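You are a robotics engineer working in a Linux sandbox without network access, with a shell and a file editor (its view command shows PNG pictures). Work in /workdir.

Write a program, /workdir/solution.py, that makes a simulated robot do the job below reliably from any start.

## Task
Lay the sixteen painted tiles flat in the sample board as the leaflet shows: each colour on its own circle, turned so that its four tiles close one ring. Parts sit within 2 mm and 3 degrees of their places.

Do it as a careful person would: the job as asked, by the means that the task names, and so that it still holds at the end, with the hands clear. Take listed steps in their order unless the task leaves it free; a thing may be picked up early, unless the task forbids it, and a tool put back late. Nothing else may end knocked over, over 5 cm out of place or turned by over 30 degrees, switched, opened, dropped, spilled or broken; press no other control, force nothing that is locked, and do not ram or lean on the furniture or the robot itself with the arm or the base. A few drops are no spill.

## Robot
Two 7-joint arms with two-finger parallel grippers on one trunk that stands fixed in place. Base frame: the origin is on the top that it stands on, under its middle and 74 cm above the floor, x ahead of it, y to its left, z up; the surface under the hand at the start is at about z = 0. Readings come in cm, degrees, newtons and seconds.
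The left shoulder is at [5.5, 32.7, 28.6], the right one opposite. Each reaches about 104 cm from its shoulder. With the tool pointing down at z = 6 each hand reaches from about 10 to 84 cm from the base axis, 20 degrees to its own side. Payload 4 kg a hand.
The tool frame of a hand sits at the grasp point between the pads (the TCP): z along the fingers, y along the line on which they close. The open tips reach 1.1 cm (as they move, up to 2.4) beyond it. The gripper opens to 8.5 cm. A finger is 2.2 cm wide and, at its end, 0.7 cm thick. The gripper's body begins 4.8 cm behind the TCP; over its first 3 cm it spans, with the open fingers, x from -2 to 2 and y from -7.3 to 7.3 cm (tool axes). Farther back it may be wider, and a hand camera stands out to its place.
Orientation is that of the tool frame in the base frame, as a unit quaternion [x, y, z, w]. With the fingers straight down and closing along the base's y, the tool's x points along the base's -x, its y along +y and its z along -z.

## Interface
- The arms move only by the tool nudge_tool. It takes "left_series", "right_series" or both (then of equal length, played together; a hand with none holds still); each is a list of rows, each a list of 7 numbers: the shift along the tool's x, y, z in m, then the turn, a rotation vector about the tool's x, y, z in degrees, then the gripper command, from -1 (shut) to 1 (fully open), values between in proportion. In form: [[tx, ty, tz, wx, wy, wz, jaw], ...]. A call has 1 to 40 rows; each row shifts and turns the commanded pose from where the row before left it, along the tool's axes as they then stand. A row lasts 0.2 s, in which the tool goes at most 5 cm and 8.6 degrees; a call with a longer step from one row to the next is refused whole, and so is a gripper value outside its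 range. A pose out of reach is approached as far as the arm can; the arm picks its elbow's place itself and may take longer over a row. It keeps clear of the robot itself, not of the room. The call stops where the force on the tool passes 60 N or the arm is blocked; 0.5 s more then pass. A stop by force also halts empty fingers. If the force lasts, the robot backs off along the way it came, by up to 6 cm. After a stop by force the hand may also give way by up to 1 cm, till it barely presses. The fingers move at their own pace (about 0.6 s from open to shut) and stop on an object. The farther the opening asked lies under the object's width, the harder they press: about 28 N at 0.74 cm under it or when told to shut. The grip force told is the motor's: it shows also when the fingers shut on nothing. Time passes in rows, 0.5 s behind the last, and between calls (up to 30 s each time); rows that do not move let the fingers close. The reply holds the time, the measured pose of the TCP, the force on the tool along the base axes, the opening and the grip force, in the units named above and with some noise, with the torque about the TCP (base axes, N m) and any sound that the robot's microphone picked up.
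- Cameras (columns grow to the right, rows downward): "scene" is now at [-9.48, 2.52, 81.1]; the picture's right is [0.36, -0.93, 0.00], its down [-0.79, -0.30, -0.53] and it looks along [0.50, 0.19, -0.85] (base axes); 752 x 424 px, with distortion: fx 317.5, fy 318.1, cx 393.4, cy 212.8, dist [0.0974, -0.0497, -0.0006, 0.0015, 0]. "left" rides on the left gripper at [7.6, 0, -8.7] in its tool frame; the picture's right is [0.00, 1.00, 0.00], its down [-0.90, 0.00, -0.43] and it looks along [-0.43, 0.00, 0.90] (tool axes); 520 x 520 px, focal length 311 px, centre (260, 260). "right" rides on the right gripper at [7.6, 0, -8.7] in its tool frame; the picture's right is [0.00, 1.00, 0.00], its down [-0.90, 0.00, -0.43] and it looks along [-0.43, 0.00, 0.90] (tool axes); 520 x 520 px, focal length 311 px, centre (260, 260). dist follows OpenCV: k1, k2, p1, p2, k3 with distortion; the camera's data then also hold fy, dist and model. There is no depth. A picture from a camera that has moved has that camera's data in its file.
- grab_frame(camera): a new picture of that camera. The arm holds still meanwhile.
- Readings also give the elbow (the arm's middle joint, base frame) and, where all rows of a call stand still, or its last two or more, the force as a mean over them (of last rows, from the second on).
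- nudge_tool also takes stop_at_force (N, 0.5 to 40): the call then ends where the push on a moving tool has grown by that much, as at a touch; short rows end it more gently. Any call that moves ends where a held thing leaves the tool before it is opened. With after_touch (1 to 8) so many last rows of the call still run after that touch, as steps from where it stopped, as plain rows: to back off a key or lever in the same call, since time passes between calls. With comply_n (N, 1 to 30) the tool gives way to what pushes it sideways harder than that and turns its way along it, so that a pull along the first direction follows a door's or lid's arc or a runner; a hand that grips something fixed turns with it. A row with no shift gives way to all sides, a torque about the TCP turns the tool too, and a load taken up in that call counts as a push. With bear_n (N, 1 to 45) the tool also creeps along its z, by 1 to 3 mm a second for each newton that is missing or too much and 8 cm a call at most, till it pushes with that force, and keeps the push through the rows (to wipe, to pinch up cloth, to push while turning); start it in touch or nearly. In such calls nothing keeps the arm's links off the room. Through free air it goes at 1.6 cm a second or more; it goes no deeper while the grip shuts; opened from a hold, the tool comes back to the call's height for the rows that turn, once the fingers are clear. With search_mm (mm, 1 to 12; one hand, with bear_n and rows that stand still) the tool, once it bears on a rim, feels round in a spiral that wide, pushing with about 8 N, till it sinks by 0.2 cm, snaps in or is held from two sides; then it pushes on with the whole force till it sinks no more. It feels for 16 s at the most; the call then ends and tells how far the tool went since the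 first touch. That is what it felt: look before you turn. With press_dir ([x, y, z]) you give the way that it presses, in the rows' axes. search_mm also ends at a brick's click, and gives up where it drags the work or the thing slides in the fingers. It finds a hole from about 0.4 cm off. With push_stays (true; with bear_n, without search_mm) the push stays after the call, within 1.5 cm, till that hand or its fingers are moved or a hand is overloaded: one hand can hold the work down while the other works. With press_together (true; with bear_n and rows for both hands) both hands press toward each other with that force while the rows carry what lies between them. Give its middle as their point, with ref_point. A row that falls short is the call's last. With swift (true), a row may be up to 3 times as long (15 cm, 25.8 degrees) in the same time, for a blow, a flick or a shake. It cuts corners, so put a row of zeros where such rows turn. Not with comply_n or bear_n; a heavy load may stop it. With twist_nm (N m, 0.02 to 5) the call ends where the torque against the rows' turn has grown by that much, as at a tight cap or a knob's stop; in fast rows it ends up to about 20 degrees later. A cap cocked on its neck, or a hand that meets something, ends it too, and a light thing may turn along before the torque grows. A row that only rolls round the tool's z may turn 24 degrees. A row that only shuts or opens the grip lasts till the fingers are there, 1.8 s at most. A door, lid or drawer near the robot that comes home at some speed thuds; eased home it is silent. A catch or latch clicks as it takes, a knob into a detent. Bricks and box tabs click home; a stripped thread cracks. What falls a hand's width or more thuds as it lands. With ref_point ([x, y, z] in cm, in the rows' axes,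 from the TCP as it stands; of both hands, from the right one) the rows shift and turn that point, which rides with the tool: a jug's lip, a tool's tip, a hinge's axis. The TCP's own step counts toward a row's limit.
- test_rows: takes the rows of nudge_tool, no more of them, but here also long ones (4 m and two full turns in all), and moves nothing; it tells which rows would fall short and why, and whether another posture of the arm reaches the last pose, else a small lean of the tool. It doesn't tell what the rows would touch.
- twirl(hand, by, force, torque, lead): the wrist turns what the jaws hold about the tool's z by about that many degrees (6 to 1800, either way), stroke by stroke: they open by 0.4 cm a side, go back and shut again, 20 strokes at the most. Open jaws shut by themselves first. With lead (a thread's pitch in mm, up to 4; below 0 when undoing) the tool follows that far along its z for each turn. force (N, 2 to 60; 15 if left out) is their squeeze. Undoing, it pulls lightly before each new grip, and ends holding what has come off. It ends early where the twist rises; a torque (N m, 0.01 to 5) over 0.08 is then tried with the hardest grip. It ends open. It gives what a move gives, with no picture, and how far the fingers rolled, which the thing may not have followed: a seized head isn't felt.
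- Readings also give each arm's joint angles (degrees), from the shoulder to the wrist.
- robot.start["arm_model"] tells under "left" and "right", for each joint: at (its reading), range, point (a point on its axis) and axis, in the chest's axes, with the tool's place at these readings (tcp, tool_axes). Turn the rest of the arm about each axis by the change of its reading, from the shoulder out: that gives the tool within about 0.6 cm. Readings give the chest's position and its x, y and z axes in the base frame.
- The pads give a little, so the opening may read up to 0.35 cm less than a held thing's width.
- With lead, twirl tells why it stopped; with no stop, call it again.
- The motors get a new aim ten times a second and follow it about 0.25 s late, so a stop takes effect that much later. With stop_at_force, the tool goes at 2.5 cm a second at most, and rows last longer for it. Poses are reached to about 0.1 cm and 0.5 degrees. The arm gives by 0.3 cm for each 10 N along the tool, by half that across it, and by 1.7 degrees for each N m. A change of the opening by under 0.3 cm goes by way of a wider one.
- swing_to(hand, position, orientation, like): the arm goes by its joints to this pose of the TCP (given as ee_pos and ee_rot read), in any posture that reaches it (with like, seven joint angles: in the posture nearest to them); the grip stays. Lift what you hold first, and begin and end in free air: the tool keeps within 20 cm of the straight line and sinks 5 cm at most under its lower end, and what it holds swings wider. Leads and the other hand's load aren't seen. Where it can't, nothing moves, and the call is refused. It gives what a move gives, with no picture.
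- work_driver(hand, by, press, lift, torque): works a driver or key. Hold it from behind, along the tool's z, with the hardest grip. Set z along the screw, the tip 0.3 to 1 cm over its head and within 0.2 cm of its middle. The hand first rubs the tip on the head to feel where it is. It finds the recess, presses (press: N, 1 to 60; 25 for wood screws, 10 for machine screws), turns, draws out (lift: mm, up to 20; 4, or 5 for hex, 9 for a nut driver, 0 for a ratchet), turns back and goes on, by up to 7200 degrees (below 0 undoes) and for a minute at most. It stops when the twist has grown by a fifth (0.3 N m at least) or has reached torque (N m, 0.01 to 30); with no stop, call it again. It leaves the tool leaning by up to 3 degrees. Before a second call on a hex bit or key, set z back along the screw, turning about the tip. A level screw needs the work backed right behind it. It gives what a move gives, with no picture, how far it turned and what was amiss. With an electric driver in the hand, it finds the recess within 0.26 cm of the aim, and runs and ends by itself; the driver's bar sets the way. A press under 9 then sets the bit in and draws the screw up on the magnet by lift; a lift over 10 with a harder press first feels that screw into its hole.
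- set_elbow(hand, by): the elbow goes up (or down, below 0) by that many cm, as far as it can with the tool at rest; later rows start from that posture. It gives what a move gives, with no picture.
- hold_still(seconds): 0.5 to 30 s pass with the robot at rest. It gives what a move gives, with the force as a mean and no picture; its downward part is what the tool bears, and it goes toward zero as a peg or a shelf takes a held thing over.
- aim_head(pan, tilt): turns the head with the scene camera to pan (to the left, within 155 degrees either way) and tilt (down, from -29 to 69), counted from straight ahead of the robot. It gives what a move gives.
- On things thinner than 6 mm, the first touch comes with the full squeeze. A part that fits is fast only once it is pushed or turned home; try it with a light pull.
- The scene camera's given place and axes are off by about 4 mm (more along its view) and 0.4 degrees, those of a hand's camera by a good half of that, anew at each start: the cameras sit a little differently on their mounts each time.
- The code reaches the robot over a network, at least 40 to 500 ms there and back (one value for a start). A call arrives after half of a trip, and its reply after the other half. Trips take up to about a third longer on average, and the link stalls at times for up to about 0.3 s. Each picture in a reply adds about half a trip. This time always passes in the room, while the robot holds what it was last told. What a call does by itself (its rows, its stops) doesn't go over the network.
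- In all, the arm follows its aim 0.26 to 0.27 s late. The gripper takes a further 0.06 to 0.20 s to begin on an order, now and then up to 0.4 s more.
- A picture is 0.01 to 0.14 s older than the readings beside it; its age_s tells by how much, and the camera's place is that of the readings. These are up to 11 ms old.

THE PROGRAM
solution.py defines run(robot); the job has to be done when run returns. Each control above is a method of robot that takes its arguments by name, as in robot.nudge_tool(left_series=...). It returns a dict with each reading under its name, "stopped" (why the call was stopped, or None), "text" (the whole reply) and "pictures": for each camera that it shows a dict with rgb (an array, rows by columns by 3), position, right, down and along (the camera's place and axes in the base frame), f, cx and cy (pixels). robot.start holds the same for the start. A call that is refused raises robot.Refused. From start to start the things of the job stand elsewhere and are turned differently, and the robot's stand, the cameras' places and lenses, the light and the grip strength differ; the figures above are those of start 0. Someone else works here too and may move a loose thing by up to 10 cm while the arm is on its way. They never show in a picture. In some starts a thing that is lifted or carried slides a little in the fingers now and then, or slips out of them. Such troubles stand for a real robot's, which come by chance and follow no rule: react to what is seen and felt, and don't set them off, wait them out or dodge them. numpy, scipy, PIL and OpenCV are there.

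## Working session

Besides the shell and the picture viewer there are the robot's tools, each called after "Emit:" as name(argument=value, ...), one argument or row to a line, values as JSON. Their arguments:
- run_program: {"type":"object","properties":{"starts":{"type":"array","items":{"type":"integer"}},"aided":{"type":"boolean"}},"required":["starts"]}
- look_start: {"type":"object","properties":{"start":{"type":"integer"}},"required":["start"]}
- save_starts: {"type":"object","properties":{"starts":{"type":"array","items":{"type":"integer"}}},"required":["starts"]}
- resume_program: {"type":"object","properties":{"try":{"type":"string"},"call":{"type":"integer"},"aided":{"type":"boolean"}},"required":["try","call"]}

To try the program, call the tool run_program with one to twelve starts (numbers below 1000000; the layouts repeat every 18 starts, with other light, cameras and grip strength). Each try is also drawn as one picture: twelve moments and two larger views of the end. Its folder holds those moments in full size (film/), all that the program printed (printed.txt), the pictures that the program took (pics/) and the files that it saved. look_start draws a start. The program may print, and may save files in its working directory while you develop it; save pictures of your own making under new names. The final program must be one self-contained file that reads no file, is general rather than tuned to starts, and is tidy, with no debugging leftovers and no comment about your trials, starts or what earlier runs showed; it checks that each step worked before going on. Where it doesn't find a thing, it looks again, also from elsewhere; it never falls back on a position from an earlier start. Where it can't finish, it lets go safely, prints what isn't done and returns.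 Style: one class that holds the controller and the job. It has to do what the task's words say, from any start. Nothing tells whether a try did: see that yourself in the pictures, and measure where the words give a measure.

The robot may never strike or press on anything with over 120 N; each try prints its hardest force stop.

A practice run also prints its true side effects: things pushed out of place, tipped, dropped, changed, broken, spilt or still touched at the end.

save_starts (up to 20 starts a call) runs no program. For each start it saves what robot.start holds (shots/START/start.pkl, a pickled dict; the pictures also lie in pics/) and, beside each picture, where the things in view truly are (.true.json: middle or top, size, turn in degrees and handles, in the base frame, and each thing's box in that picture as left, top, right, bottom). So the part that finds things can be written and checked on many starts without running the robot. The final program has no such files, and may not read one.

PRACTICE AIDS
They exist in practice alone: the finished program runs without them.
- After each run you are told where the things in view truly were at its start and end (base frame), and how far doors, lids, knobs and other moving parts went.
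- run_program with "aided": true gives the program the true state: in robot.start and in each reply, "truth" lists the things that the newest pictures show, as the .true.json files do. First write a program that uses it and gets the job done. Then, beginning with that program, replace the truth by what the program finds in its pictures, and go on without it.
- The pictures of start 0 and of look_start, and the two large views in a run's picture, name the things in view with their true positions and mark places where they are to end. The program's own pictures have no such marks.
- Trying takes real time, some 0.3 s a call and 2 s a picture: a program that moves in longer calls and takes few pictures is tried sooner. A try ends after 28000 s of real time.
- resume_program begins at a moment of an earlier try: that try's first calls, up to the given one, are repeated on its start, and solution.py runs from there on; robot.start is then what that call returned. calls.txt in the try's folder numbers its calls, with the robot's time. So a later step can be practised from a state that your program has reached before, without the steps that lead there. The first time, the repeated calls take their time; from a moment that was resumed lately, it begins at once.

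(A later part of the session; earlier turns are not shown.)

Emit:
run_program(
  starts=[28,33,8,46,44,51,38,21],
)

```text
start 28: the program ran to its end; ended at 810 s after 380 calls; force stops 0; side effects: none; picture: runs/020_start28/film.png
truly, at the start (base frame, cm): sample board middle [46.9, 1.0, 1.1], turned 0.0 degrees; orange tile middle [93.8, 0.7, 0.5], turned 133.0 degrees; orange tile middle [28.0, -2.3, 0.5], turned -65.0 degrees; orange tile middle [16.7, 23.3, 0.5], turned 85.0 degrees; orange tile middle [67.9, -6.8, 0.5], turned -52.0 degrees; blue tile middle [25.1, 13.8, 0.5], turned -86.0 degrees; blue tile middle [30.3, -19.2, 0.5], turned -52.0 degrees; blue tile middle [19.6, -17.1, 0.5], turned 78.0 degrees; blue tile middle [54.2, -22.5, 0.5], turned -123.0 degrees; green tile middle [71.9, -23.2, 0.5], turned -165.0 degrees; green tile middle [11.4, -6.1, 0.5], turned 174.0 degrees; green tile middle [16.8, 9.0, 0.5], turned 173.0 degrees; green tile middle [66.2, 12.3, 0.5], turned 2.0 degrees; grey tile middle [80.5, 17.2, 0.5], turned 55.0 degrees; grey tile middle [69.2, 3.9, 0.5], turned 15.0 degrees; grey tile middle [80.1, -16.4, 0.5], turned 161.0 degrees
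truly, at the end (base frame, cm): sample board middle [46.9, 1.0, 1.1], turned 0.0 degrees; orange tile middle [38.2, 10.5, 2.3], turned 90.0 degrees; orange tile middle [43.5, 5.2, 2.3], turned -90.0 degrees; orange tile middle [38.2, 5.1, 2.3], turned -180.0 degrees; orange tile middle [43.4, 10.4, 2.3], turned 0.0 degrees; blue tile middle [55.5, 5.2, 2.3], turned -90.0 degrees; blue tile middle [55.4, 10.5, 2.3], turned 0.0 degrees; blue tile middle [50.2, 10.4, 2.3], turned 90.0 degrees; blue tile middle [50.2, 5.2, 2.3], turned -179.0 degrees; green tile middle [38.2, -1.6, 2.3], turned 90.0 degrees; green tile middle [43.5, -6.9, 2.3], turned -90.0 degrees; green tile middle [38.2, -6.9, 2.3], turned -179.0 degrees; green tile middle [43.5, -1.5, 2.3], turned 0.0 degrees; grey tile middle [50.2, -6.8, 2.3], turned 180.0 degrees; grey tile middle [50.3, -1.5, 2.3], turned 90.0 degrees; grey tile middle [55.5, -6.8, 2.3], turned -90.0 degrees
The green tile is not in the fingers; looking for it.
All sixteen tiles are laid.
16 laid 1270 s real 158 s cpu

start 33: the program ran to its end; ended at 839 s after 439 calls; force stops 0; side effects: none; picture: runs/020_start33/film.png
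truly, at the start (base frame, cm): sample board middle [24.1, 13.2, 1.1], turned -96.0 degrees; orange tile middle [44.8, -20.2, 0.5], turned 94.0 degrees; orange tile middle [30.8, 33.1, 0.5], turned 18.0 degrees; orange tile middle [35.8, 45.7, 0.5], turned 90.0 degrees; orange tile middle [42.8, 8.2, 0.5], turned -89.0 degrees; blue tile middle [40.5, 34.6, 0.5], turned 51.0 degrees; blue tile middle [27.1, 44.8, 0.5], turned 103.0 degrees; blue tile middle [10.2, 50.6, 0.5], turned 89.0 degrees; blue tile middle [28.3, -34.1, 0.5], turned -31.0 degrees; green tile middle [2.2, -22.3, 0.5], turned -162.0 degrees; green tile middle [35.8, 52.9, 0.5], turned -74.0 degrees; green tile middle [11.1, 58.1, 0.5], turned 62.0 degrees; green tile middle [29.1, -19.0, 0.5], turned 18.0 degrees; grey tile middle [13.9, -7.3, 0.5], turned 51.0 degrees; grey tile middle [31.2, -5.7, 0.5], turned -108.0 degrees; grey tile middle [45.9, -9.4, 0.5], turned -4.0 degrees
truly, at the end (base frame, cm): sample board middle [24.1, 13.2, 1.1], turned -96.0 degrees; orange tile middle [29.1, 21.4, 2.3], turned 84.0 degrees; orange tile middle [34.3, 20.8, 2.3], turned -6.0 degrees; orange tile middle [28.6, 16.1, 2.3], turned 174.0 degrees; orange tile middle [33.9, 15.6, 2.3], turned -96.0 degrees; blue tile middle [27.8, 9.5, 2.3], turned 84.0 degrees; blue tile middle [33.1, 8.9, 2.3], turned -7.0 degrees; blue tile middle [32.5, 3.6, 2.3], turned -96.0 degrees; blue tile middle [27.3, 4.2, 2.3], turned 174.0 degrees; green tile middle [16.6, 17.4, 2.3], turned 174.0 degrees; green tile middle [21.8, 16.8, 2.3], turned -96.0 degrees; green tile middle [17.2, 22.7, 2.3], turned 84.0 degrees; green tile middle [22.4, 22.1, 2.3], turned -6.0 degrees; grey tile middle [15.9, 10.8, 2.3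], turned 84.0 degrees; grey tile middle [20.6, 4.9, 2.3], turned -97.0 degrees; grey tile middle [21.2, 10.2, 2.3], turned -6.0 degrees
The orange tile is not in the fingers; looking for it.
All sixteen tiles are laid.
16 laid 1342 s real 210 s cpu

start 8: the program ran to its end; ended at 811 s after 397 calls; force stops 0; side effects: none; picture: runs/020_start8/film.png
truly, at the start (base frame, cm): sample board middle [44.5, 2.1, 1.1], turned 0.0 degrees; orange tile middle [86.5, -13.6, 0.5], turned 165.0 degrees; orange tile middle [33.2, -18.1, 0.5], turned 145.0 degrees; orange tile middle [35.6, -28.1, 0.5], turned -114.0 degrees; orange tile middle [73.8, 8.2, 0.5], turned -102.0 degrees; blue tile middle [7.6, -18.5, 0.5], turned -149.0 degrees; blue tile middle [23.7, -2.6, 0.5], turned 173.0 degrees; blue tile middle [19.9, 19.4, 0.5], turned 69.0 degrees; blue tile middle [84.7, 15.3, 0.5], turned 126.0 degrees; green tile middle [78.1, -1.6, 0.5], turned -49.0 degrees; green tile middle [23.7, 11.2, 0.5], turned 20.0 degrees; green tile middle [8.0, 7.8, 0.5], turned -85.0 degrees; green tile middle [75.5, 16.7, 0.5], turned 36.0 degrees; grey tile middle [75.0, -13.0, 0.5], turned -128.0 degrees; grey tile middle [54.4, -20.5, 0.5], turned 8.0 degrees; grey tile middle [68.0, -1.9, 0.5], turned -122.0 degrees
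truly, at the end (base frame, cm): sample board middle [44.5, 2.1, 1.1], turned 0.0 degrees; orange tile middle [35.9, 11.5, 2.3], turned 90.0 degrees; orange tile middle [35.9, 6.2, 2.3], turned 180.0 degrees; orange tile middle [41.2, 6.2, 2.3], turned -90.0 degrees; orange tile middle [41.1, 11.5, 2.3], turned 0.0 degrees; blue tile middle [53.2, 11.5, 2.3], turned 0.0 degrees; blue tile middle [47.8, 6.2, 2.3], turned 180.0 degrees; blue tile middle [47.9, 11.5, 2.3], turned 90.0 degrees; blue tile middle [53.1, 6.2, 2.3], turned -89.0 degrees; green tile middle [35.8, -0.5, 2.3], turned 90.0 degrees; green tile middle [41.2, -0.5, 2.3], turned 0.0 degrees; green tile middle [41.1, -5.8, 2.3], turned -90.0 degrees; green tile middle [35.8, -5.8, 2.3], turned 180.0 degrees; grey tile middle [47.8, -0.5, 2.3], turned 90.0 degrees; grey tile middle [53.1, -0.5, 2.3], turned 0.0 degrees; grey tile middle [53.1, -5.8, 2.3], turned -90.0 degrees
All sixteen tiles are laid.
16 laid 1263 s real 179 s cpu

start 46: the program ran to its end; ended at 682 s after 379 calls; force stops 0; side effects: none; picture: runs/020_start46/film.png
truly, at the start (base frame, cm): sample board middle [46.9, 1.0, 1.1], turned 0.0 degrees; orange tile middle [93.8, 0.8, 0.5], turned 133.0 degrees; orange tile middle [28.0, -2.3, 0.5], turned -65.0 degrees; orange tile middle [16.6, 23.3, 0.5], turned 85.0 degrees; orange tile middle [68.0, -6.7, 0.5], turned -52.0 degrees; blue tile middle [25.1, 13.9, 0.5], turned -86.0 degrees; blue tile middle [30.3, -19.1, 0.5], turned -52.0 degrees; blue tile middle [19.6, -17.1, 0.5], turned 78.0 degrees; blue tile middle [54.2, -22.5, 0.5], turned -123.0 degrees; green tile middle [71.9, -23.1, 0.5], turned -165.0 degrees; green tile middle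 [11.4, -6.1, 0.5], turned 174.0 degrees; green tile middle [16.8, 9.0, 0.5], turned 174.0 degrees; green tile middle [66.2, 12.3, 0.5], turned 2.0 degrees; grey tile middle [80.4, 17.3, 0.5], turned 55.0 degrees; grey tile middle [69.2, 3.9, 0.5], turned 15.0 degrees; grey tile middle [80.1, -16.3, 0.5], turned 161.0 degrees
truly, at the end (base frame, cm): sample board middle [46.9, 1.0, 1.1], turned 0.0 degrees; orange tile middle [38.2, 10.4, 2.3], turned 90.0 degrees; orange tile middle [43.5, 5.2, 2.3], turned -90.0 degrees; orange tile middle [38.2, 5.1, 2.3], turned -180.0 degrees; orange tile middle [43.4, 10.5, 2.3], turned 0.0 degrees; blue tile middle [55.5, 5.2, 2.3], turned -90.0 degrees; blue tile middle [55.4, 10.5, 2.3], turned 0.0 degrees; blue tile middle [50.2, 10.5, 2.3], turned 91.0 degrees; blue tile middle [50.2, 5.2, 2.3], turned -180.0 degrees; green tile middle [38.2, -1.5, 2.3], turned 90.0 degrees; green tile middle [43.5, -6.8, 2.3], turned -90.0 degrees; green tile middle [38.2, -6.8, 2.3], turned -180.0 degrees; green tile middle [43.5, -1.5, 2.3], turned 0.0 degrees; grey tile middle [50.3, -6.8, 2.3], turned -180.0 degrees; grey tile middle [50.2, -1.5, 2.3], turned 90.0 degrees; grey tile middle [55.5, -6.7, 2.3], turned -90.0 degrees
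The grey tile is not in the fingers; looking for it.
All sixteen tiles are laid.
16 laid 1146 s real 169 s cpu

start 44: the program ran to its end; ended at 826 s after 382 calls; force stops 1, the hardest at 60 N; side effects: none; picture: runs/020_start44/film.png
truly, at the start (base frame, cm): sample board middle [44.5, 2.1, 1.1], turned 0.0 degrees; orange tile middle [86.5, -13.6, 0.5], turned 165.0 degrees; orange tile middle [33.2, -18.1, 0.5], turned 145.0 degrees; orange tile middle [35.6, -28.1, 0.5], turned -114.0 degrees; orange tile middle [73.8, 8.2, 0.5], turned -102.0 degrees; blue tile middle [7.6, -18.5, 0.5], turned -149.0 degrees; blue tile middle [23.7, -2.6, 0.5], turned 173.0 degrees; blue tile middle [19.9, 19.4, 0.5], turned 69.0 degrees; blue tile middle [84.7, 15.3, 0.5], turned 126.0 degrees; green tile middle [78.1, -1.6, 0.5], turned -49.0 degrees; green tile middle [23.7, 11.2, 0.5], turned 20.0 degrees; green tile middle [8.0, 7.8, 0.5], turned -85.0 degrees; green tile middle [75.5, 16.7, 0.5], turned 36.0 degrees; grey tile middle [75.0, -13.0, 0.5], turned -128.0 degrees; grey tile middle [54.4, -20.5, 0.5], turned 8.0 degrees; grey tile middle [68.0, -1.9, 0.5], turned -122.0 degrees
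truly, at the end (base frame, cm): sample board middle [44.5, 2.1, 1.1], turned 0.0 degrees; orange tile middle [35.8, 11.6, 2.3], turned 90.0 degrees; orange tile middle [35.9, 6.2, 2.3], turned 180.0 degrees; orange tile middle [41.1, 6.2, 2.3], turned -90.0 degrees; orange tile middle [41.2, 11.5, 2.3], turned 0.0 degrees; blue tile middle [53.1, 11.5, 2.3], turned 0.0 degrees; blue tile middle [47.9, 6.2, 2.3], turned 180.0 degrees; blue tile middle [47.9, 11.5, 2.3], turned 90.0 degrees; blue tile middle [53.2, 6.2, 2.3], turned -90.0 degrees; green tile middle [35.9, -0.4, 2.3], turned 90.0 degrees; green tile middle [41.2, -0.5, 2.3], turned 0.0 degrees; green tile middle [41.1, -5.8, 2.3], turned -90.0 degrees; green tile middle [35.9, -5.8, 2.3], turned 180.0 degrees; grey tile middle [47.8, -0.5, 2.3], turned 90.0 degrees; grey tile middle [53.1, -0.5, 2.3], turned 0.0 degrees; grey tile middle [53.2, -5.8, 2.3], turned -90.0 degrees
The orange tile is not in the fingers; looking for it.
All sixteen tiles are laid.
16 laid 1262 s real 156 s cpu

start 51: the program ran to its end; ended at 882 s after 439 calls; force stops 0; side effects: none; picture: runs/020_start51/film.png
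truly, at the start (base frame, cm): sample board middle [24.1, 13.2, 1.1], turned -96.0 degrees; orange tile middle [44.8, -20.2, 0.5], turned 94.0 degrees; orange tile middle [30.8, 33.1, 0.5], turned 18.0 degrees; orange tile middle [35.8, 45.7, 0.5], turned 90.0 degrees; orange tile middle [42.8, 8.2, 0.5], turned -89.0 degrees; blue tile middle [40.5, 34.6, 0.5], turned 51.0 degrees; blue tile middle [27.1, 44.8, 0.5], turned 103.0 degrees; blue tile middle [28.3, -34.1, 0.5], turned -31.0 degrees; green tile middle [2.2, -22.3, 0.5], turned -162.0 degrees; green tile middle [35.8, 52.9, 0.5], turned -74.0 degrees; green tile middle [11.1, 58.1, 0.5], turned 62.0 degrees; green tile middle [29.1, -19.0, 0.5], turned 18.0 degrees; grey tile middle [13.9, -7.3, 0.5], turned 51.0 degrees; grey tile middle [31.2, -5.7, 0.5], turned -108.0 degrees; grey tile middle [45.9, -9.4, 0.5], turned -4.0 degrees; grey tile middle [18.0, 32.3, 0.5], turned 113.0 degrees
truly, at the end (base frame, cm): sample board middle [24.1, 13.2, 1.1], turned -96.0 degrees; orange tile middle [29.1, 21.4, 2.3], turned 84.0 degrees; orange tile middle [34.3, 20.9, 2.3], turned -6.0 degrees; orange tile middle [28.6, 16.1, 2.3], turned 174.0 degrees; orange tile middle [33.8, 15.5, 2.3], turned -96.0 degrees; blue tile middle [27.8, 9.5, 2.3], turned 84.0 degrees; blue tile middle [33.1, 8.9, 2.3], turned -6.0 degrees; blue tile middle [32.5, 3.6, 2.3], turned -96.0 degrees; blue tile middle [27.3, 4.2, 2.3], turned 174.0 degrees; green tile middle [16.6, 17.4, 2.3], turned 174.0 degrees; green tile middle [21.8, 16.9, 2.3], turned -96.0 degrees; green tile middle [17.1, 22.7, 2.3], turned 84.0 degrees; green tile middle [22.4, 22.1, 2.3], turned -6.0 degrees; grey tile middle [15.9, 10.8,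 2.3], turned 84.0 degrees; grey tile middle [20.6, 4.9, 2.3], turned -96.0 degrees; grey tile middle [21.2, 10.2, 2.3], turned -6.0 degrees
All sixteen tiles are laid.
16 laid 1374 s real 205 s cpu

start 38: the program ran to its end; ended at 1140 s after 513 calls; force stops 0; side effects: none; picture: runs/020_start38/film.png
truly, at the start (base frame, cm): sample board middle [28.6, 15.4, 1.1], turned -87.0 degrees; orange tile middle [21.1, -5.3, 0.5], turned 24.0 degrees; orange tile middle [27.0, 33.4, 0.5], turned -173.0 degrees; orange tile middle [33.5, 50.2, 0.5], turned 130.0 degrees; orange tile middle [29.9, -5.2, 0.5], turned -52.0 degrees; blue tile middle [43.8, 49.5, 0.5], turned 54.0 degrees; blue tile middle [21.9, 58.2, 0.5], turned -51.0 degrees; blue tile middle [51.8, -20.4, 0.5], turned 123.0 degrees; green tile middle [39.2, -17.3, 0.5], turned 21.0 degrees; green tile middle [43.7, 33.7, 0.5], turned 68.0 degrees; green tile middle [23.5, 43.8, 0.5], turned 153.0 degrees; green tile middle [3.2, -14.9, 0.5], turned 41.0 degrees; grey tile middle [39.7, -6.7, 0.5], turned -66.0 degrees; grey tile middle [19.6, -33.1, 0.5], turned 30.0 degrees; grey tile middle [22.0, -15.1, 0.5], turned -83.0 degrees; grey tile middle [15.6, 37.7, 0.5], turned 90.0 degrees
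truly, at the end (base frame, cm): sample board middle [28.6, 15.4, 1.1], turned -87.0 degrees; orange tile middle [37.6, 24.5, 2.3], turned 2.0 degrees; orange tile middle [32.5, 18.9, 2.3], turned -178.0 degrees; orange tile middle [32.4, 24.3, 2.3], turned 93.0 degrees; orange tile middle [37.9, 19.2, 2.3], turned -87.0 degrees; blue tile middle [38.1, 12.5, 2.3], turned 2.0 degrees; blue tile middle [38.4, 7.2, 2.3], turned -88.0 degrees; blue tile middle [33.1, 7.0, 2.3], turned -177.0 degrees; blue tile middle [32.9, 12.3, 2.3], turned 93.0 degrees; green tile middle [25.6, 24.0, 2.3], turned 3.0 degrees; green tile middle [25.8, 18.7, 2.3], turned -87.0 degrees; green tile middle [20.6, 18.4, 2.3], turned -177.0 degrees; green tile middle [20.3, 23.7, 2.3], turned 93.0 degrees; grey tile middle [26.4, 6.7, 2.3], turned -87.0 degrees; grey tile middle [21.2, 6.4, 2.3], turned -177.0 degrees; grey tile middle [26.2, 12.0, 2.3], turned 3.0 degrees
All sixteen tiles are laid.
16 laid 1710 s real 238 s cpu

start 21: the program ran to its end; ended at 870 s after 411 calls; force stops 0; side effects: none; picture: runs/020_start21/film.png
truly, at the start (base frame, cm): sample board middle [47.7, 3.6, 1.1], turned 1.0 degrees; orange tile middle [92.2, -17.7, 0.5], turned -136.0 degrees; orange tile middle [25.0, -5.5, 0.5], turned 11.0 degrees; orange tile middle [35.7, -19.2, 0.5], turned -110.0 degrees; orange tile middle [44.7, -18.3, 0.5], turned -158.0 degrees; blue tile middle [15.0, 16.0, 0.5], turned 103.0 degrees; blue tile middle [24.3, -31.4, 0.5], turned -123.0 degrees; blue tile middle [25.0, -15.1, 0.5], turned -74.0 degrees; blue tile middle [75.3, 24.3, 0.5], turned -6.0 degrees; green tile middle [72.3, 8.4, 0.5], turned 133.0 degrees; green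 tile middle [27.6, 2.8, 0.5], turned 10.0 degrees; green tile middle [9.5, -1.3, 0.5], turned -95.0 degrees; green tile middle [67.3, -3.8, 0.5], turned 131.0 degrees; grey tile middle [75.7, -3.5, 0.5], turned -3.0 degrees; grey tile middle [59.3, -20.4, 0.5], turned -146.0 degrees; grey tile middle [86.0, 11.2, 0.5], turned 131.0 degrees
truly, at the end (base frame, cm): sample board middle [47.7, 3.6, 1.1], turned 1.0 degrees; orange tile middle [38.8, 12.9, 2.3], turned 91.0 degrees; orange tile middle [44.1, 13.0, 2.3], turned 1.0 degrees; orange tile middle [38.9, 7.6, 2.3], turned -178.0 degrees; orange tile middle [44.3, 7.7, 2.3], turned -88.0 degrees; blue tile middle [50.8, 13.1, 2.3], turned 91.0 degrees; blue tile middle [56.2, 8.0, 2.3], turned -88.0 degrees; blue tile middle [56.1, 13.3, 2.3], turned 1.0 degrees; blue tile middle [50.9, 7.9, 2.3], turned -179.0 degrees; green tile middle [39.1, 0.8, 2.3], turned 91.0 degrees; green tile middle [44.4, 1.0, 2.3], turned 1.0 degrees; green tile middle [39.2, -4.4, 2.3], turned -178.0 degrees; green tile middle [44.5, -4.3, 2.3], turned -88.0 degrees; grey tile middle [51.1, 1.1, 2.3], turned 91.0 degrees; grey tile middle [51.2, -4.2, 2.3], turned -179.0 degrees; grey tile middle [56.5, -4.0, 2.3], turned -89.0 degrees
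All sixteen tiles are laid.
16 laid 1327 s real 172 s cpu
```

```bash
cd /workdir; for d in runs/020_*; do echo "== $d"; grep -nE 'REFUSED|NOGLIDE|LEANT|fell short|pressed|passed its|blocked|room -|not in the' $d/log.txt | cut -c1-330; done
```

```text
== runs/020_start21
== runs/020_start28
262:510s/827r/115c #222    nudge_tool right [ 71.85 -23.12   2.42] err [ 0.28 -0.03 -0.85 -0.21  0.67  0.01] dq 0 dt 1.900 the tile is not in the fingers None 0.000 [ 27.  71.  56.  52. -53.  77.  30.] room 4.580
263:513s/831r/115c #223    nudge_tool right [ 72.11 -23.02   4.77] err [-0.24  0.05  1.14 -0.14 -0.71  0.11] dq 0 dt 1.500 the tile is not in the fingers stopped in row 1 (right hand): the held thing left the tool; the commanded pose is now the measured one 0.000 [ 27.  71.  56.  51. -53.  78.  30.] room 4.544
== runs/020_start33
82:193s/380r/71c #70    nudge_tool right [ 44.78 -20.18   2.42] err [ 0.28  0.03 -0.86  0.22  0.35  0.31] dq 0 dt 2.400 the tile is not in the fingers None 0.000 [ 32.  39.  21. 114. -26.  31.  11.] room 5.647
83:195s/387r/71c #71    nudge_tool right [ 45.06 -20.19   4.78] err [-0.34 -0.12  1.01 -0.11 -0.12 -0.11] dq 0 dt 1.100 the tile is not in the fingers stopped in row 1 (right hand): the held thing left the tool; the commanded pose is now the measured one 0.000 [ 33.  38.  21. 114. -25.  32.  10.] room 6.164
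== runs/020_start38
225:504s/828r/140c #195 REFUSED left [38. 11. 32. 42.  1. 85. -0.] [ -5.   3.  -6.  64. -77.  35.   5.] [61.44 15.09 89.64] [9.13 7.4  6.32 5.72 5.45 5.35 5.32 5.23 5.04]
== runs/020_start44
58:190s/356r/60c #53    swing_to right [41.08  6.07  4.81] err [ 0.05 -0.02 -0.23  0.09  0.17 -0.23] dq 2.290 dt 2.500 the tile is not in the fingers stopped (right hand): the force on the tool passed its limit at 60 N (the readings are from after the stop); the commanded pose is now the measured one 3.000 [  70.   50.   38.   9
59:193s/361r/60c #54    nudge_tool right [41.06  6.12  6.54] err [-0.05  0.04  0.87  0.08  0.08  0.  ] dq 0 dt 1.500 the tile is not in the fingers stopped in row 2 (right hand): the held thing left the tool; the commanded pose is now the measured one 0.000 [  70.   50.   39.   90.  143.  -54. -109.] room 6.276
== runs/020_start46
339:533s/925r/137c #286    swing_to right [55.44 -1.46  4.71] err [ 0.15  0.16 -0.38 -0.31  0.46 -0.31] dq 0.384 dt 1.100 the tile is not in the fingers None 3.880 [ 19.  56. -27.  73.  27.  57.  40.] room 3.434
340:536s/930r/137c #287    nudge_tool right [55.44 -1.46  6.21] err [ 0.04  0.01  0.69  0.18 -0.03  0.17] dq 0 dt 1.100 the tile is not in the fingers stopped in row 2 (right hand): the held thing left the tool; the commanded pose is now the measured one 0.020 [ 20.  55. -27.  72.  27.  59.  39.] room 3.449
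== runs/020_start51
== runs/020_start8
```

```bash
cd /workdir; sed -n 48,70p runs/020_start44/log.txt | cut -c1-420; echo; sed -n 48,58p runs/020_start44/calls.txt | cut -c1-400; ls runs/020_start44 runs/020_start44/pics | head -50; echo; sed -n 330,348p runs/020_start46/log.txt | cut -c1-420
```

```text
172s/320r/59c #43 tiles 16 laid 0 [[orange [ 33.09 -18.11   0.9 ] 145.286 0.965] [orange [ 35.53 -28.14   0.9 ] -113.204 0.942]]
176s/327r/59c #45    swing_to right [ 35.53 -28.14   2.42] err [-0.04  0.04  0.03  0.03  0.16 -0.11] dq 3.755 dt 4.200 None None 6.180 [ 28.  34.  25. 135. 133. -19. -75.] room 3.343
178s/330r/59c #46    nudge_tool right [ 35.53 -28.14   2.42] err [-0.01  0.04 -0.01 -0.06  0.1  -0.11] dq 0 dt 2.000 None None 4.990 [ 28.  34.  25. 135. 133. -19. -75.] room 3.345
180s/335r/59c #47    nudge_tool right [ 35.53 -28.14   6.72] err [ 0.01  0.05 -0.08 -0.13  0.19 -0.11] dq 0 dt 1.700 None None 4.990 [ 37.  28.  37. 133. 143. -28. -83.] room 3.503
182s/340r/59c #48    swing_to right [ 36.96 -19.31   6.72] err [-0.01 -0.04  0.03  0.18  0.14  0.06] dq 0.980 dt 2.000 None None 4.990 [ 51.  32.  37. 126. 144. -33. -94.] room 4.417
183s/343r/59c #49    swing_to right [ 38.3  -10.98   6.72] err [ 0.06  0.05  0.01 -0.02 -0.16  0.2 ] dq 0.909 dt 1.600 None None 4.990 [  61.   36.   38.  116.  145.  -39. -102.] room 5.221
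185s/347r/60c #50    swing_to right [39.73 -2.15  6.72] err [ 0.03 -0.05  0.06  0.    0.    0.04] dq 0.751 dt 1.800 None None 4.990 [  67.   42.   37.  104.  146.  -46. -107.] room 5.951
187s/350r/60c #51    swing_to right [41.08  6.18  6.72] err [-0.01  0.04 -0.01 -0.    0.16 -0.11] dq 0.868 dt 1.800 None None 4.990 [  69.   48.   37.   89.  146.  -54. -111.] room 6.566
187s/352r/60c #52 board fit [44.43  2.87] 0.245 260 279 0.147
187s/352r/60c #52 in hand [-0.14 -0.02  0.01 -0.26  0.    0.08] 0.846 4.990
190s/356r/60c #53    swing_to right [41.08  6.07  4.81] err [ 0.05 -0.02 -0.23  0.09  0.17 -0.23] dq 2.290 dt 2.500 the tile is not in the fingers stopped (right hand): the force on the tool passed its limit at 60 N (the readings are from after the stop); the commanded pose is now the measured one 3.000 [  70.   50.   38.   90.  143.  -53. -109.] room 5.675
193s/361r/60c #54    nudge_tool right [41.06  6.12  6.54] err [-0.05  0.04  0.87  0.08  0.08  0.  ] dq 0 dt 1.500 the tile is not in the fingers stopped in row 2 (right hand): the held thing left the tool; the commanded pose is now the measured one 0.000 [  70.   50.   39.   90.  143.  -54. -109.] room 6.276
195s/363r/60c #55    nudge_tool right [41.1   6.07  5.67] err [-0.02 -0.04 -0.    0.   -0.    0.  ] dq 0 dt 2.100 None None 6.190 [  70.   50.   39.   90.  143.  -54. -109.] room 6.295
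196s/366r/60c #56    nudge_tool right [41.1   6.07  7.17] err [-0.09 -0.01  0.06 -0.    0.    0.  ] dq 0 dt 1.300 None None 6.190 [  71.   48.   40.   90.  144.  -55. -109.] room 6.640
198s/368r/60c #57    swing_to right [41.09  6.05 13.17] err [-0.05 -0.02 -0.05  0.   -0.    0.  ] dq 0.479 dt 1.600 None None 6.190 [  72.   44.   43.   86.  148.  -63. -112.] room 6.280
198s/373r/63c #58 seat [ 0.04 -0.03 -0.06  0.02 -0.45  0.65] 0.067 0.960
198s/373r/63c #58 tiles 15 laid 1 [[orange [41.04  6.17  2.64] -89.102 0.960]]
198s/390r/67c #59 leaflet score 0.688 0.838 [44.5 20.5  0. ] 0.000
198s/391r/67c #59 move right orange [ 33.09 -18.11   0.9 ] 145.286 to [35.76  6.19  2.7 ] lean 0.000 skew 0.000 14.435 [ 56.91  23.2   36.42 129.6  155.21 -33.89 -36.5 ]
212s/399r/67c #60    swing_to right [ 33.09 -18.11   9.92] err [-0.01 -0.02 -0.02  0.11 -0.03  0.2 ] dq 0.500 dt 13.700 None None 6.190 [ 57.  23.  37. 130. 156. -34. -37.] room 3.857
212s/402r/69c #61 tiles 15 laid 1 [[orange [ 33.13 -18.16   0.9 ] 145.337 0.939]]
216s/406r/69c #63    swing_to right [ 33.13 -18.16   2.42] err [-0.   -0.05 -0.   -0.08  0.14 -0.22] dq 1.115 dt 4.200 None None 6.190 [ 44.  34.  22. 133. 140. -19. -22.] room 4.323
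218s/408r/69c #64    nudge_tool right [ 33.13 -18.16   2.42] err [ 0.   -0.    0.03 -0.11  0.03 -0.22] dq 0 dt 1.900 None None 4.990 [ 45.  34.  22. 133. 140. -19. -22.] room 4.336

48 178.1 s nudge_tool
49 179.8 s nudge_tool
50 181.8 s swing_to
51 183.4 s swing_to
52 185.2 s swing_to
53 187.0 s swing_to
54 187.4 s grab_frame
55 189.5 s swing_to
56 191.4 s hold_still
57 192.9 s nudge_tool
58 195.0 s nudge_tool
runs/020_start44:
calls.txt
end.pkl
film
film.png
log.txt
pics
printed.txt
solution.py
survey.pkl

runs/020_start44/pics:
000_left.json
000_left.png
000_right.json
000_right.png
000_scene.json
000_scene.png
005_scene.json
005_scene.png
014_scene.json
014_scene.png
017_left.json
017_left.png
019_left.json
019_left.png
025_left.json
025_left.png
027_left.json
027_left.png
035_right.json
035_right.png
038_right.json
038_right.png
043_right.json
043_right.png
046_right.json
046_right.png
049_right.json
049_right.png
052_right.json
052_right.png
054_right.json
054_right.png
057_right.json
057_right.png
058_scene.json
058_scene.png
061_right.json
061_right.png

523s/906r/137c #278    swing_to right [19.75 -1.45  2.42] err [-0.01  0.01  0.04 -0.07 -0.25  0.21] dq 0.393 dt 2.400 None None 6.180 [ 51.  37. -21. 125.  34.  23.  -4.] room 4.771
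525s/909r/137c #279    nudge_tool right [19.75 -1.45  2.42] err [-0.02  0.02  0.03 -0.15 -0.17  0.21] dq 0 dt 1.600 None None 5.010 [ 51.  37. -20. 125.  34.  23.  -4.] room 4.778
526s/911r/137c #280    nudge_tool right [19.75 -1.45  6.72] err [ 0.01 -0.08  0.01 -0.15 -0.17  0.21] dq 0 dt 1.400 None None 5.010 [ 46.  32. -27. 124.  28.  31.   0.] room 4.227
528s/914r/137c #281    swing_to right [28.68 -1.44  6.72] err [ 0.   -0.    0.02  0.16  0.01  0.02] dq 0.234 dt 1.600 None None 5.010 [ 34.  36. -28. 115.  28.  36.  13.] room 3.825
529s/917r/137c #282    swing_to right [37.61 -1.43  6.72] err [-0.03  0.04  0.04  0.    0.   -0.  ] dq 0.155 dt 1.300 None None 5.010 [ 26.  41. -29. 104.  28.  42.  23.] room 3.512
530s/919r/137c #283    swing_to right [46.54 -1.43  6.72] err [-0.03 -0.01 -0.01 -0.    0.16  0.06] dq 0.250 dt 1.400 None None 5.010 [ 21.  47. -28.  90.  27.  50.  32.] room 3.332
532s/922r/137c #284    swing_to right [55.48 -1.42  6.72] err [-0.04 -0.01  0.07 -0.16 -0.    0.03] dq 0.410 dt 1.600 None None 5.010 [ 19.  54. -28.  73.  26.  59.  40.] room 3.332
532s/923r/137c #285 board fit [46.79  1.85] 0.441 106 106 0.144
532s/924r/137c #285 in hand [0.02 0.04 0.11 0.7  0.25 0.43] 0.882 5.010
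533s/925r/137c #286    swing_to right [55.44 -1.46  4.71] err [ 0.15  0.16 -0.38 -0.31  0.46 -0.31] dq 0.384 dt 1.100 the tile is not in the fingers None 3.880 [ 19.  56. -27.  73.  27.  57.  40.] room 3.434
536s/930r/137c #287    nudge_tool right [55.44 -1.46  6.21] err [ 0.04  0.01  0.69  0.18 -0.03  0.17] dq 0 dt 1.100 the tile is not in the fingers stopped in row 2 (right hand): the held thing left the tool; the commanded pose is now the measured one 0.020 [ 20.  55. -27.  72.  27.  59.  39.] room 3.449
538s/933r/137c #288    nudge_tool right [55.46 -1.43  5.52] err [-0.01 -0.02  0.04 -0.   -0.    0.  ] dq 0 dt 1.800 None None 6.220 [ 20.  55. -27.  72.  27.  59.  39.] room 3.449
538s/934r/137c #289    nudge_tool right [55.46 -1.43  7.02] err [-0.04 -0.03  0.02 -0.   -0.    0.  ] dq 0 dt 0.900 None None 6.220 [ 19.  54. -27.  72.  26.  60.  40.] room 3.399
540s/936r/137c #290    swing_to right [55.45 -1.38 13.02] err [-0.    0.03 -0.06 -0.   -0.    0.  ] dq 0.233 dt 1.200 None None 6.220 [ 19.  50. -29.  68.  24.  68.  41.] room 3.269
540s/939r/139c #291 seat [ 0.03 -0.07 -0.05  0.44  0.42  0.17] 0.066 0.969
540s/939r/139c #291 tiles 3 laid 13 [[grey [69.12  3.96  0.9 ] 15.653 0.974] [grey [55.5  -1.5   2.65] 0.616 0.969]]
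540s/944r/141c #292 leaflet score 0.966 1.116 [49.  20.5  0. ] 0.000
540s/944r/141c #292 move right grey [69.12  3.96  0.9 ] 15.653 to [50.17 -1.47  2.7 ] lean 15.000 skew 0.000 25.789 [ 23.19  71.88  -0.01  21.36 -14.93  84.92  83.55]
547s/949r/141c #293    swing_to right [69.39  2.98 10.  ] err [-0.03  0.01  0.01 -0.05  0.17  0.15] dq 0.492 dt 7.100 None None 6.220 [ 23.  72.  -0.  22. -15.  85.  83.] room 4.159
```

```bash
cd /workdir; grep -n -B4 -A4 'passed its' runs/014_start15/log.txt | cut -c1-380; echo; grep -h -B1 -A1 -E 'left the tool|not in the fingers' runs/01[2479]*/log.txt | grep -E 'nudge|swing' | cut -c1-260 | head -70
```

```text
149s/148r/23c #53    nudge_tool right [21.12 -5.22  2.52] err [-0.01 -0.   -0.04 -0.13 -0.19  0.06] dq 0 dt 1.900 None 4.990 [ 60.  33.  -1. 131.   3.  16.  49.] room 4.974
152s/151r/23c #54    nudge_tool right [37.66 24.54  6.82] err [-17.62 -10.75  -0.24   0.25  -0.24 -13.1 ] dq 0 dt 2.800 the tile is not in the fingers 0.030 [ 60.  37.  -2. 104.   1.  40.  43.] room 7.686
156s/154r/23c #55    nudge_tool right [27.62  6.51  7.06] err [-0.07 -0.06  0.03  0.09 -0.07 -0.  ] dq 0 dt 2.100 None 6.230 [ 60.  37.  -2. 104.   2.  40.  43.] room 7.653
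1091s/1381r/293c #360    nudge_tool right [ 19.65 -32.95   2.79] err [ 0.01  0.07 -0.04 -0.22 -0.15  0.12] dq 0 dt 1.900 None 4.990 [  -0.   42.  -22.  138. -147.  -38.  -22.] room 4.300
1094s/1386r/293c #361    nudge_tool right [21.    6.5   7.09] err [ -1.73  28.14  -1.18 -54.41  -0.06  94.02] dq 0 dt 3.200 the tile is not in the fingers 0.000 [  27.   40.  -38.  129. -146.  -56.  -20.] room 8.450
1098s/1390r/293c #362    nudge_tool right [ 20.08 -21.7    7.24] err [ 0.04 -0.02  0.05 -0.15 -0.05  0.22] dq 0 dt 2.000 None 6.210 [  27.   40.  -38.  129. -146.  -56.  -20.] room 8.419
272s/313r/44c #126    swing_to right [64.6   1.43  2.66] err [ 0.   -0.02 -0.12 -0.08 -0.08  0.11] dq 0.193 dt 3.400 None 6.190 [ 26.  68. -14.  44.  14.  69.  54.] room 3.413
274s/315r/44c #127    nudge_tool right [64.6   1.43  2.66] err [ 0.05  0.07 -0.61 -0.41  0.24  0.11] dq 0 dt 1.800 the tile is not in the fingers 0.000 [ 26.  67. -14.  45.  14.  69.  54.] room 3.900
279s/319r/44c #128    nudge_tool right [64.67  1.48  3.27] err [ 0.01 -0.1   0.13  0.16 -0.16 -0.  ] dq 0 dt 3.000 None 6.210 [ 26.  67. -14.  44.  14.  69.  54.] room 3.739
329s/395r/56c #156    nudge_tool right [18.66 -8.46  2.52] err [-0.02 -0.01 -0.03 -0.07  0.15  0.03] dq 0 dt 1.600 None 5.010 [  63.   32.    1.  138.   -1.   10. -101.] room 4.938
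332s/399r/56c #157    nudge_tool right [37.34 -0.47  6.82] err [-11.56   4.13  -0.12  -0.11  -0.12  26.47] dq 0 dt 2.300 the tile is not in the fingers 0.000 [ 50.  28.  -4. 124.   4.  28. -81.] room 5.195
335s/403r/56c #158    nudge_tool right [26.07 -5.32  6.94] err [-0.12  0.07  0.03 -0.11  0.02  0.  ] dq 0 dt 1.800 None 6.230 [ 51.  28.  -4. 124.   4.  28. -81.] room 5.202
422s/525r/70c #199    nudge_tool right [68.55 -6.54  2.66] err [-0.02 -0.04 -0.    0.13  0.1  -0.02] dq 0 dt 1.600 None 5.010 [ 23.  67.   1.  45.  -1.  68. -38.] room 5.002
426s/530r/70c #200    nudge_tool right [37.69 -5.79  6.96] err [  0.6   -6.75   0.04   0.16   0.01 -15.95] dq 0 dt 3.400 the tile is not in the fingers 0.010 [ 44.  39.  14. 101. -13.  42. -94.] room 5.750
429s/533r/70c #201    nudge_tool right [44.46 -5.95  6.92] err [ 0.07 -0.14  0.    0.16  0.03 -0.07] dq 0 dt 1.800 None 6.180 [ 44.  39.  14. 100. -13.  42. -94.] room 5.745
130s/169r/37c #53    nudge_tool right [ 44.81 -20.18   2.52] err [ 0.01  0.   -0.01 -0.23 -0.01 -0.06] dq 0 dt 1.500 None 5.030 [ 32.  40.  20. 114. -26.  30.  11.] room 4.938
133s/171r/37c #54    nudge_tool right [29.11 21.43  6.82] err [16.14 32.44 -0.13 -0.22  0.24 -8.55] dq 0 dt 2.400 the tile is not in the fingers 0.000 [ 47.  35.  24. 112. -22.  37.  -6.] room 6.854
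136s/174r/37c #55    nudge_tool right [ 41.75 -12.53   6.95] err [0.03 0.13 0.05 0.11 0.   0.  ] dq 0 dt 1.900 None 6.170 [ 47.  35.  24. 112. -22.  37.  -6.] room 6.864
360s/484r/77c #168    nudge_tool right [ 29.1  -18.99   2.52] err [ 0.04  0.05 -0.04  0.16  0.03 -0.02] dq 0 dt 1.800 None 5.000 [  1.  39. -41. 138.  68.  26.   8.] room 4.090
362s/487r/77c #169    nudge_tool right [22.45 22.17  6.82] err [-31.7    8.55  -0.05   0.08  -0.09 -19.33] dq 0 dt 2.400 the tile is not in the fingers 0.010 [ 11.  36. -49. 128.  49.  37.   7.] room 6.974
366s/491r/77c #170    nudge_tool right [ 27.59 -10.26   6.87] err [-0.08  0.    0.   -0.07 -0.09 -0.09] dq 0 dt 2.000 None 6.250 [ 11.  36. -49. 128.  49.  37.   7.] room 6.974
452s/611r/96c #209    nudge_tool right [22.53 -8.37  2.52] err [ 0.   -0.05  0.06 -0.02  0.11  0.03] dq 0 dt 1.800 None 5.020 [ 29.  39. -36. 134.  60.  26. -99.] room 4.859
455s/615r/96c #210    nudge_tool right [21.89 16.91  6.82] err [-7.96  1.04 -0.05  0.07 -0.25 21.08] dq 0 dt 3.100 the tile is not in the fingers 0.010 [ 35.  52. -56. 103.  52.  56. -51.] room 7.431
459s/618r/96c #211    nudge_tool right [22.07  8.89  6.87] err [-0.08  0.1   0.02 -0.1  -0.06  0.1 ] dq 0 dt 1.700 None 6.250 [ 35.  51. -56. 103.  52.  56. -51.] room 7.469
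609s/807r/144c #268    nudge_tool left [11.76 57.66  2.48] err [ 0.01 -0.03  0.02  0.01 -0.03 -0.18] dq 0 dt 1.600 None 4.970 [ -50.   55.  -27.  135. -108.  -63.  -19.] room 3.138
611s/809r/144c #269    nudge_tool left [ 29.22 -14.41   6.78] err [  5.52  66.98   5.37 -22.93   0.17  22.37] dq 0 dt 2.200 the tile is not in the fingers 0.000 [ -42.   48.  -34.  136. -125.  -64.  -19.] room 4.668
614s/811r/144c #270    nudge_tool left [13.42 51.13  6.88] err [0.02 0.05 0.08 0.   0.   0.  ] dq 0 dt 1.700 None 6.190 [ -43.   48.  -34.  136. -125.  -65.  -19.] room 4.660
768s/991r/192c #334    nudge_tool right [13.86 -7.21  2.52] err [-0.03  0.06 -0.04  0.04  0.11 -0.17] dq 0 dt 1.800 None 4.980 [  74.   31.    1.  139.   -2.    9. -110.] room 3.508
771s/994r/192c #335    nudge_tool right [15.9  10.78  6.82] err [-0.01  4.39 -0.26  0.02  0.34  7.89] dq 0 dt 2.900 the tile is not in the fingers 0.000 [ 74.  33.  -4. 113.   4.  34. -95.] room 4.197
774s/997r/192c #336    nudge_tool right [15.43  6.42  7.08] err [-0.03  0.08  0.03 -0.   -0.    0.11] dq 0 dt 1.900 None 6.210 [ 74.  33.  -4. 113.   4.  34. -95.] room 4.126
784s/1011r/196c #343    swing_to right [14.41  3.69  4.91] err [-0.01  0.02  0.05 -0.17 -0.02 -0.08] dq 0.284 dt 3.500 None 6.210 [ 77.  34.   0. 119.   1.  28. -89.] room 2.909
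785s/1012r/196c #344    nudge_tool right [14.41  3.69  4.91] err [-0.01 -0.26 -0.59 -0.18 -0.14 -0.08] dq 0 dt 1.300 the tile is not in the fingers 0.000 [ 77.  33.  -0. 118.   1.  29. -88.] room 3.083
789s/1015r/196c #345    nudge_tool right [14.44  3.95  5.5 ] err [ 0.    0.   -0.03  0.11 -0.01  0.  ] dq 0 dt 1.900 None 6.270 [ 77.  33.  -0. 118.   1.  29. -89.] room 3.090
275s/390r/62c #128    nudge_tool right [ 86.1  -10.89   7.23] err [-0.03  0.05 -0.07  0.22  0.    0.33] dq 0 dt 4.200 the tile is not in the fingers 0.000 [ 10.  67. -15.  46.  19.  39.  -9.] room 4.419
277s/392r/62c #129    nudge_tool right [ 86.05 -10.96   7.27] err [-0.02 -0.01  0.    0.03 -0.   -0.11] dq 0 dt 1.800 None 6.240 [ 10.  67. -15.  46.  19.  39.  -9.] room 4.419
394s/558r/86c #177    nudge_tool right [ 8.22 17.31  2.52] err [ 0.01  0.03 -0.   -0.07 -0.09 -0.04] dq 0 dt 1.500 None 5.010 [  89.   46.    2.   94.   -3.   39. -157.] room 3.377
398s/564r/86c #178    nudge_tool right [37.75 -3.84  6.82] err [-0.04  0.29 -0.14 -0.08  0.08 -0.04] dq 0 dt 4.300 the tile is not in the fingers 0.010 [  46.   35.    5.  108.   -5.   37. -127.] room 6.277
402s/567r/86c #179    nudge_tool right [37.46 -3.8   6.96] err [-0.03 -0.   -0.02  0.   -0.   -0.  ] dq 0 dt 1.900 None 6.190 [  46.   35.    5.  108.   -5.   37. -127.] room 6.282
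372s/508r/80c #174    swing_to left [11.35 -6.19  2.42] err [ 0.    0.    0.05  0.11 -0.01 -0.05] dq 0.305 dt 2.800 None None 6.290 [  46.   55.  -57.  115. -116.  -50.   46.] room 1.676
373s/510r/80c #175    nudge_tool left [11.35 -6.19  2.42] err [ 0.01  0.    0.02  0.11 -0.01 -0.05] dq 0 dt 1.900 the tile is not in the fingers None 0.000 [  46.   55.  -57.  115. -116.  -49.   46.] room 1.649
376s/512r/80c #176    nudge_tool left [11.35 -6.19  3.92] err [ 0.02 -0.05 -0.05  0.01  0.11 -0.05] dq 0 dt 1.100 the tile is not in the fingers None 0.000 [  45.   53.  -58.  115. -119.  -51.   47.] room 1.318
378s/514r/80c #177    nudge_tool left [11.35 -6.19  3.92] err [-0.02 -0.03 -0.01  0.11 -0.01 -0.05] dq 0 dt 1.900 None None 6.190 [  45.   53.  -58.  115. -119.  -51.   47.] room 1.279
162s/206r/45c #53    swing_to right [63.25  2.12  2.42] err [ 0.03 -0.05  0.01 -0.09 -0.24  0.07] dq 1.468 dt 4.600 None None 6.160 [ 49.  73.  57.  49. -55.  79.   4.] room 4.811
164s/209r/45c #54    nudge_tool right [63.25  2.12  2.42] err [ 0.01  0.01  0.02 -0.1  -0.13  0.07] dq 0 dt 2.100 the tile is not in the fingers None 0.000 [ 49.  73.  57.  49. -55.  78.   4.] room 4.806
168s/212r/45c #55    nudge_tool right [63.25  2.12  3.92] err [ 0.02  0.02 -0.06 -0.1  -0.13  0.18] dq 0 dt 1.400 the tile is not in the fingers None 0.000 [ 49.  72.  57.  48. -54.  80.   3.] room 6.335
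170s/214r/45c #56    nudge_tool right [63.25  2.12  3.92] err [ 0.02  0.   -0.05 -0.09 -0.24  0.07] dq 0 dt 2.100 None None 6.190 [ 49.  72.  57.  48. -54.  80.   3.] room 6.367
333s/424r/72c #128    nudge_tool right [ 50.94 -20.07   2.42] err [-0.01  0.01 -0.05 -0.11 -0.02 -0.19] dq 0 dt 1.900 None None 5.020 [ 16.  43.  -0. 102.   1.  35.   1.] room 4.574
336s/428r/72c #129    nudge_tool right [48.82  5.5   6.72] err [  2.47  18.1   -0.09   0.23  -0.12 -15.09] dq 0 dt 2.500 the tile is not in the fingers stopped in row 8 (right hand): the held thing left the tool; the commanded pose is now the measured one 0.00
339s/431r/72c #130    nudge_tool right [ 50.26 -12.71   8.31] err [ 0.    0.28  0.02 -0.13  0.1   0.11] dq 0 dt 1.100 the tile is not in the fingers None 0.000 [ 25.  39.   1.  96.  -1.  45. -11.] room 5.153
340s/432r/72c #131    nudge_tool right [ 50.26 -12.71   8.31] err [-0.    0.26  0.04 -0.11 -0.01  0.11] dq 0 dt 1.900 None None 6.210 [ 25.  39.   1.  96.  -1.  45. -11.] room 5.153
573s/689r/107c #245    nudge_tool right [64.19  0.45  2.52] err [ 0.01  0.01 -0.    0.12  0.23 -0.07] dq 0 dt 1.900 None None 5.000 [ 30.  65.   1.  48.  -1.  66. -32.] room 4.918
575s/692r/107c #246    nudge_tool right [41.65 -0.81  6.82] err [ 1.94 16.93 -0.04  0.09  0.26 67.42] dq 0 dt 2.600 the tile is not in the fingers stopped in row 9 (right hand): the held thing left the tool; the commanded pose is now the measured one 0.010 [ 3
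578s/695r/107c #247    nudge_tool right [58.66  0.2   8.36] err [ 0.01  0.05  0.07 -0.11 -0.02  0.11] dq 0 dt 1.100 the tile is not in the fingers None 0.010 [ 30.  54.  -4.  62.   3.  64. -15.] room 6.251
580s/696r/107c #248    nudge_tool right [58.66  0.2   8.36] err [ 0.04  0.06  0.03 -0.11 -0.02  0.11] dq 0 dt 2.100 None None 6.220 [ 30.  54.  -4.  62.   3.  64. -15.] room 6.242
596s/718r/113c #256    nudge_tool right [63.92  0.55  2.52] err [-0.04 -0.02 -0.    0.01 -0.23 -0.16] dq 0 dt 2.000 None None 4.990 [ 30.  65.  -1.  48.   1.  66. -23.] room 4.942
598s/721r/113c #257    nudge_tool right [41.65 -0.81  6.82] err [ 2.34 19.48 -0.02  0.18  0.17 69.51] dq 0 dt 2.300 the tile is not in the fingers stopped in row 7 (right hand): the held thing left the tool; the commanded pose is now the measured one 0.000 [ 3
601s/724r/113c #258    nudge_tool right [61.22  0.46  8.34] err [ 0.02  0.1   0.06 -0.13  0.1   0.23] dq 0 dt 1.300 the tile is not in the fingers None 0.000 [ 30.  58.  -3.  55.   3.  68. -15.] room 6.319
603s/726r/113c #259    nudge_tool right [61.22  0.46  8.34] err [ 0.02  0.11  0.11 -0.11 -0.02  0.23] dq 0 dt 2.100 None None 6.210 [ 30.  58.  -3.  55.   3.  68. -15.] room 6.319
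107s/146r/27c #39    swing_to right [ 33.21 -18.06   2.42] err [-0.01 -0.    0.06 -0.03 -0.11 -0.14] dq 0.627 dt 3.500 None None 6.210 [ 29.  33.   0. 132.  -1.  15. -62.] room 4.718
109s/148r/27c #40    nudge_tool right [ 33.21 -18.06   2.42] err [ 0.   -0.01  0.03 -0.03 -0.11 -0.14] dq 0 dt 2.000 the tile is not in the fingers None 0.020 [ 29.  33.   0. 132.  -1.  15. -62.] room 4.780
112s/151r/27c #41    nudge_tool right [ 33.21 -18.06   3.92] err [-0.03 -0.09 -0.03 -0.03 -0.11 -0.28] dq 0 dt 1.200 the tile is not in the fingers None 0.020 [ 29.  31.   0. 132.  -1.  18. -62.] room 5.038
114s/153r/27c #42    nudge_tool right [ 33.21 -18.06   3.92] err [-0.03 -0.09 -0.01 -0.03 -0.11 -0.28] dq 0 dt 2.000 None None 6.170 [ 29.  31.   0. 131.  -1.  18. -62.] room 5.038
162s/221r/40c #67    nudge_tool right [ 72.61 -26.5    2.42] err [-0.02 -0.02 -0.03 -0.15  0.21  0.04] dq 0 dt 1.700 None None 5.010 [ 17.  67.  33.  50. 148. -70. 136.] room 4.507
166s/225r/40c #68    nudge_tool right [47.71 11.24  6.72] err [ 21.43 -14.36   0.03   0.16   0.   -21.07] dq 0 dt 3.200 the tile is not in the fingers stopped in row 13 (right hand): the held thing left the tool; the commanded pose is now the measured one 0.03
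168s/229r/40c #69    nudge_tool right [ 62.08 -10.19   8.19] err [ 0.35 -0.01  0.02  0.06  0.09  0.06] dq 0 dt 1.100 the tile is not in the fingers None 0.030 [ 39.  56.  38.  69. 146. -66. 110.] room 6.365
170s/230r/40c #70    nudge_tool right [ 62.08 -10.19   8.19] err [ 0.36  0.01  0.08 -0.09  0.06  0.06] dq 0 dt 1.900 None None 6.150 [ 39.  56.  38.  69. 146. -66. 110.] room 6.370
288s/397r/66c #134    nudge_tool right [30.96  4.76  2.42] err [-0.   -0.01 -0.02  0.04  0.11 -0.07] dq 0 dt 1.700 None None 5.000 [ 83.  48.  41. 106. 135. -44. -63.] room 4.851
292s/401r/66c #135    nudge_tool right [54.35  5.91  6.72] err [ -0.33  -5.63  -0.04  -0.08  -0.41 -10.61] dq 0 dt 3.000 the tile is not in the fingers stopped in row 12 (right hand): the held thing left the tool; the commanded pose is now the measured one 0.0
294s/403r/66c #136    nudge_tool right [48.72  5.57  8.26] err [ 0.08 -0.14 -0.06  0.07  0.09 -0.  ] dq 0 dt 1.100 the tile is not in the fingers None 0.000 [ 68.  57.  52.  77. 135. -68. -91.] room 8.209
296s/406r/66c #137    nudge_tool right [48.72  5.57  8.26] err [ 0.06 -0.11 -0.02  0.07  0.09 -0.  ] dq 0 dt 2.000 None None 6.240 [ 68.  57.  52.  77. 135. -68. -91.] room 8.211
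```

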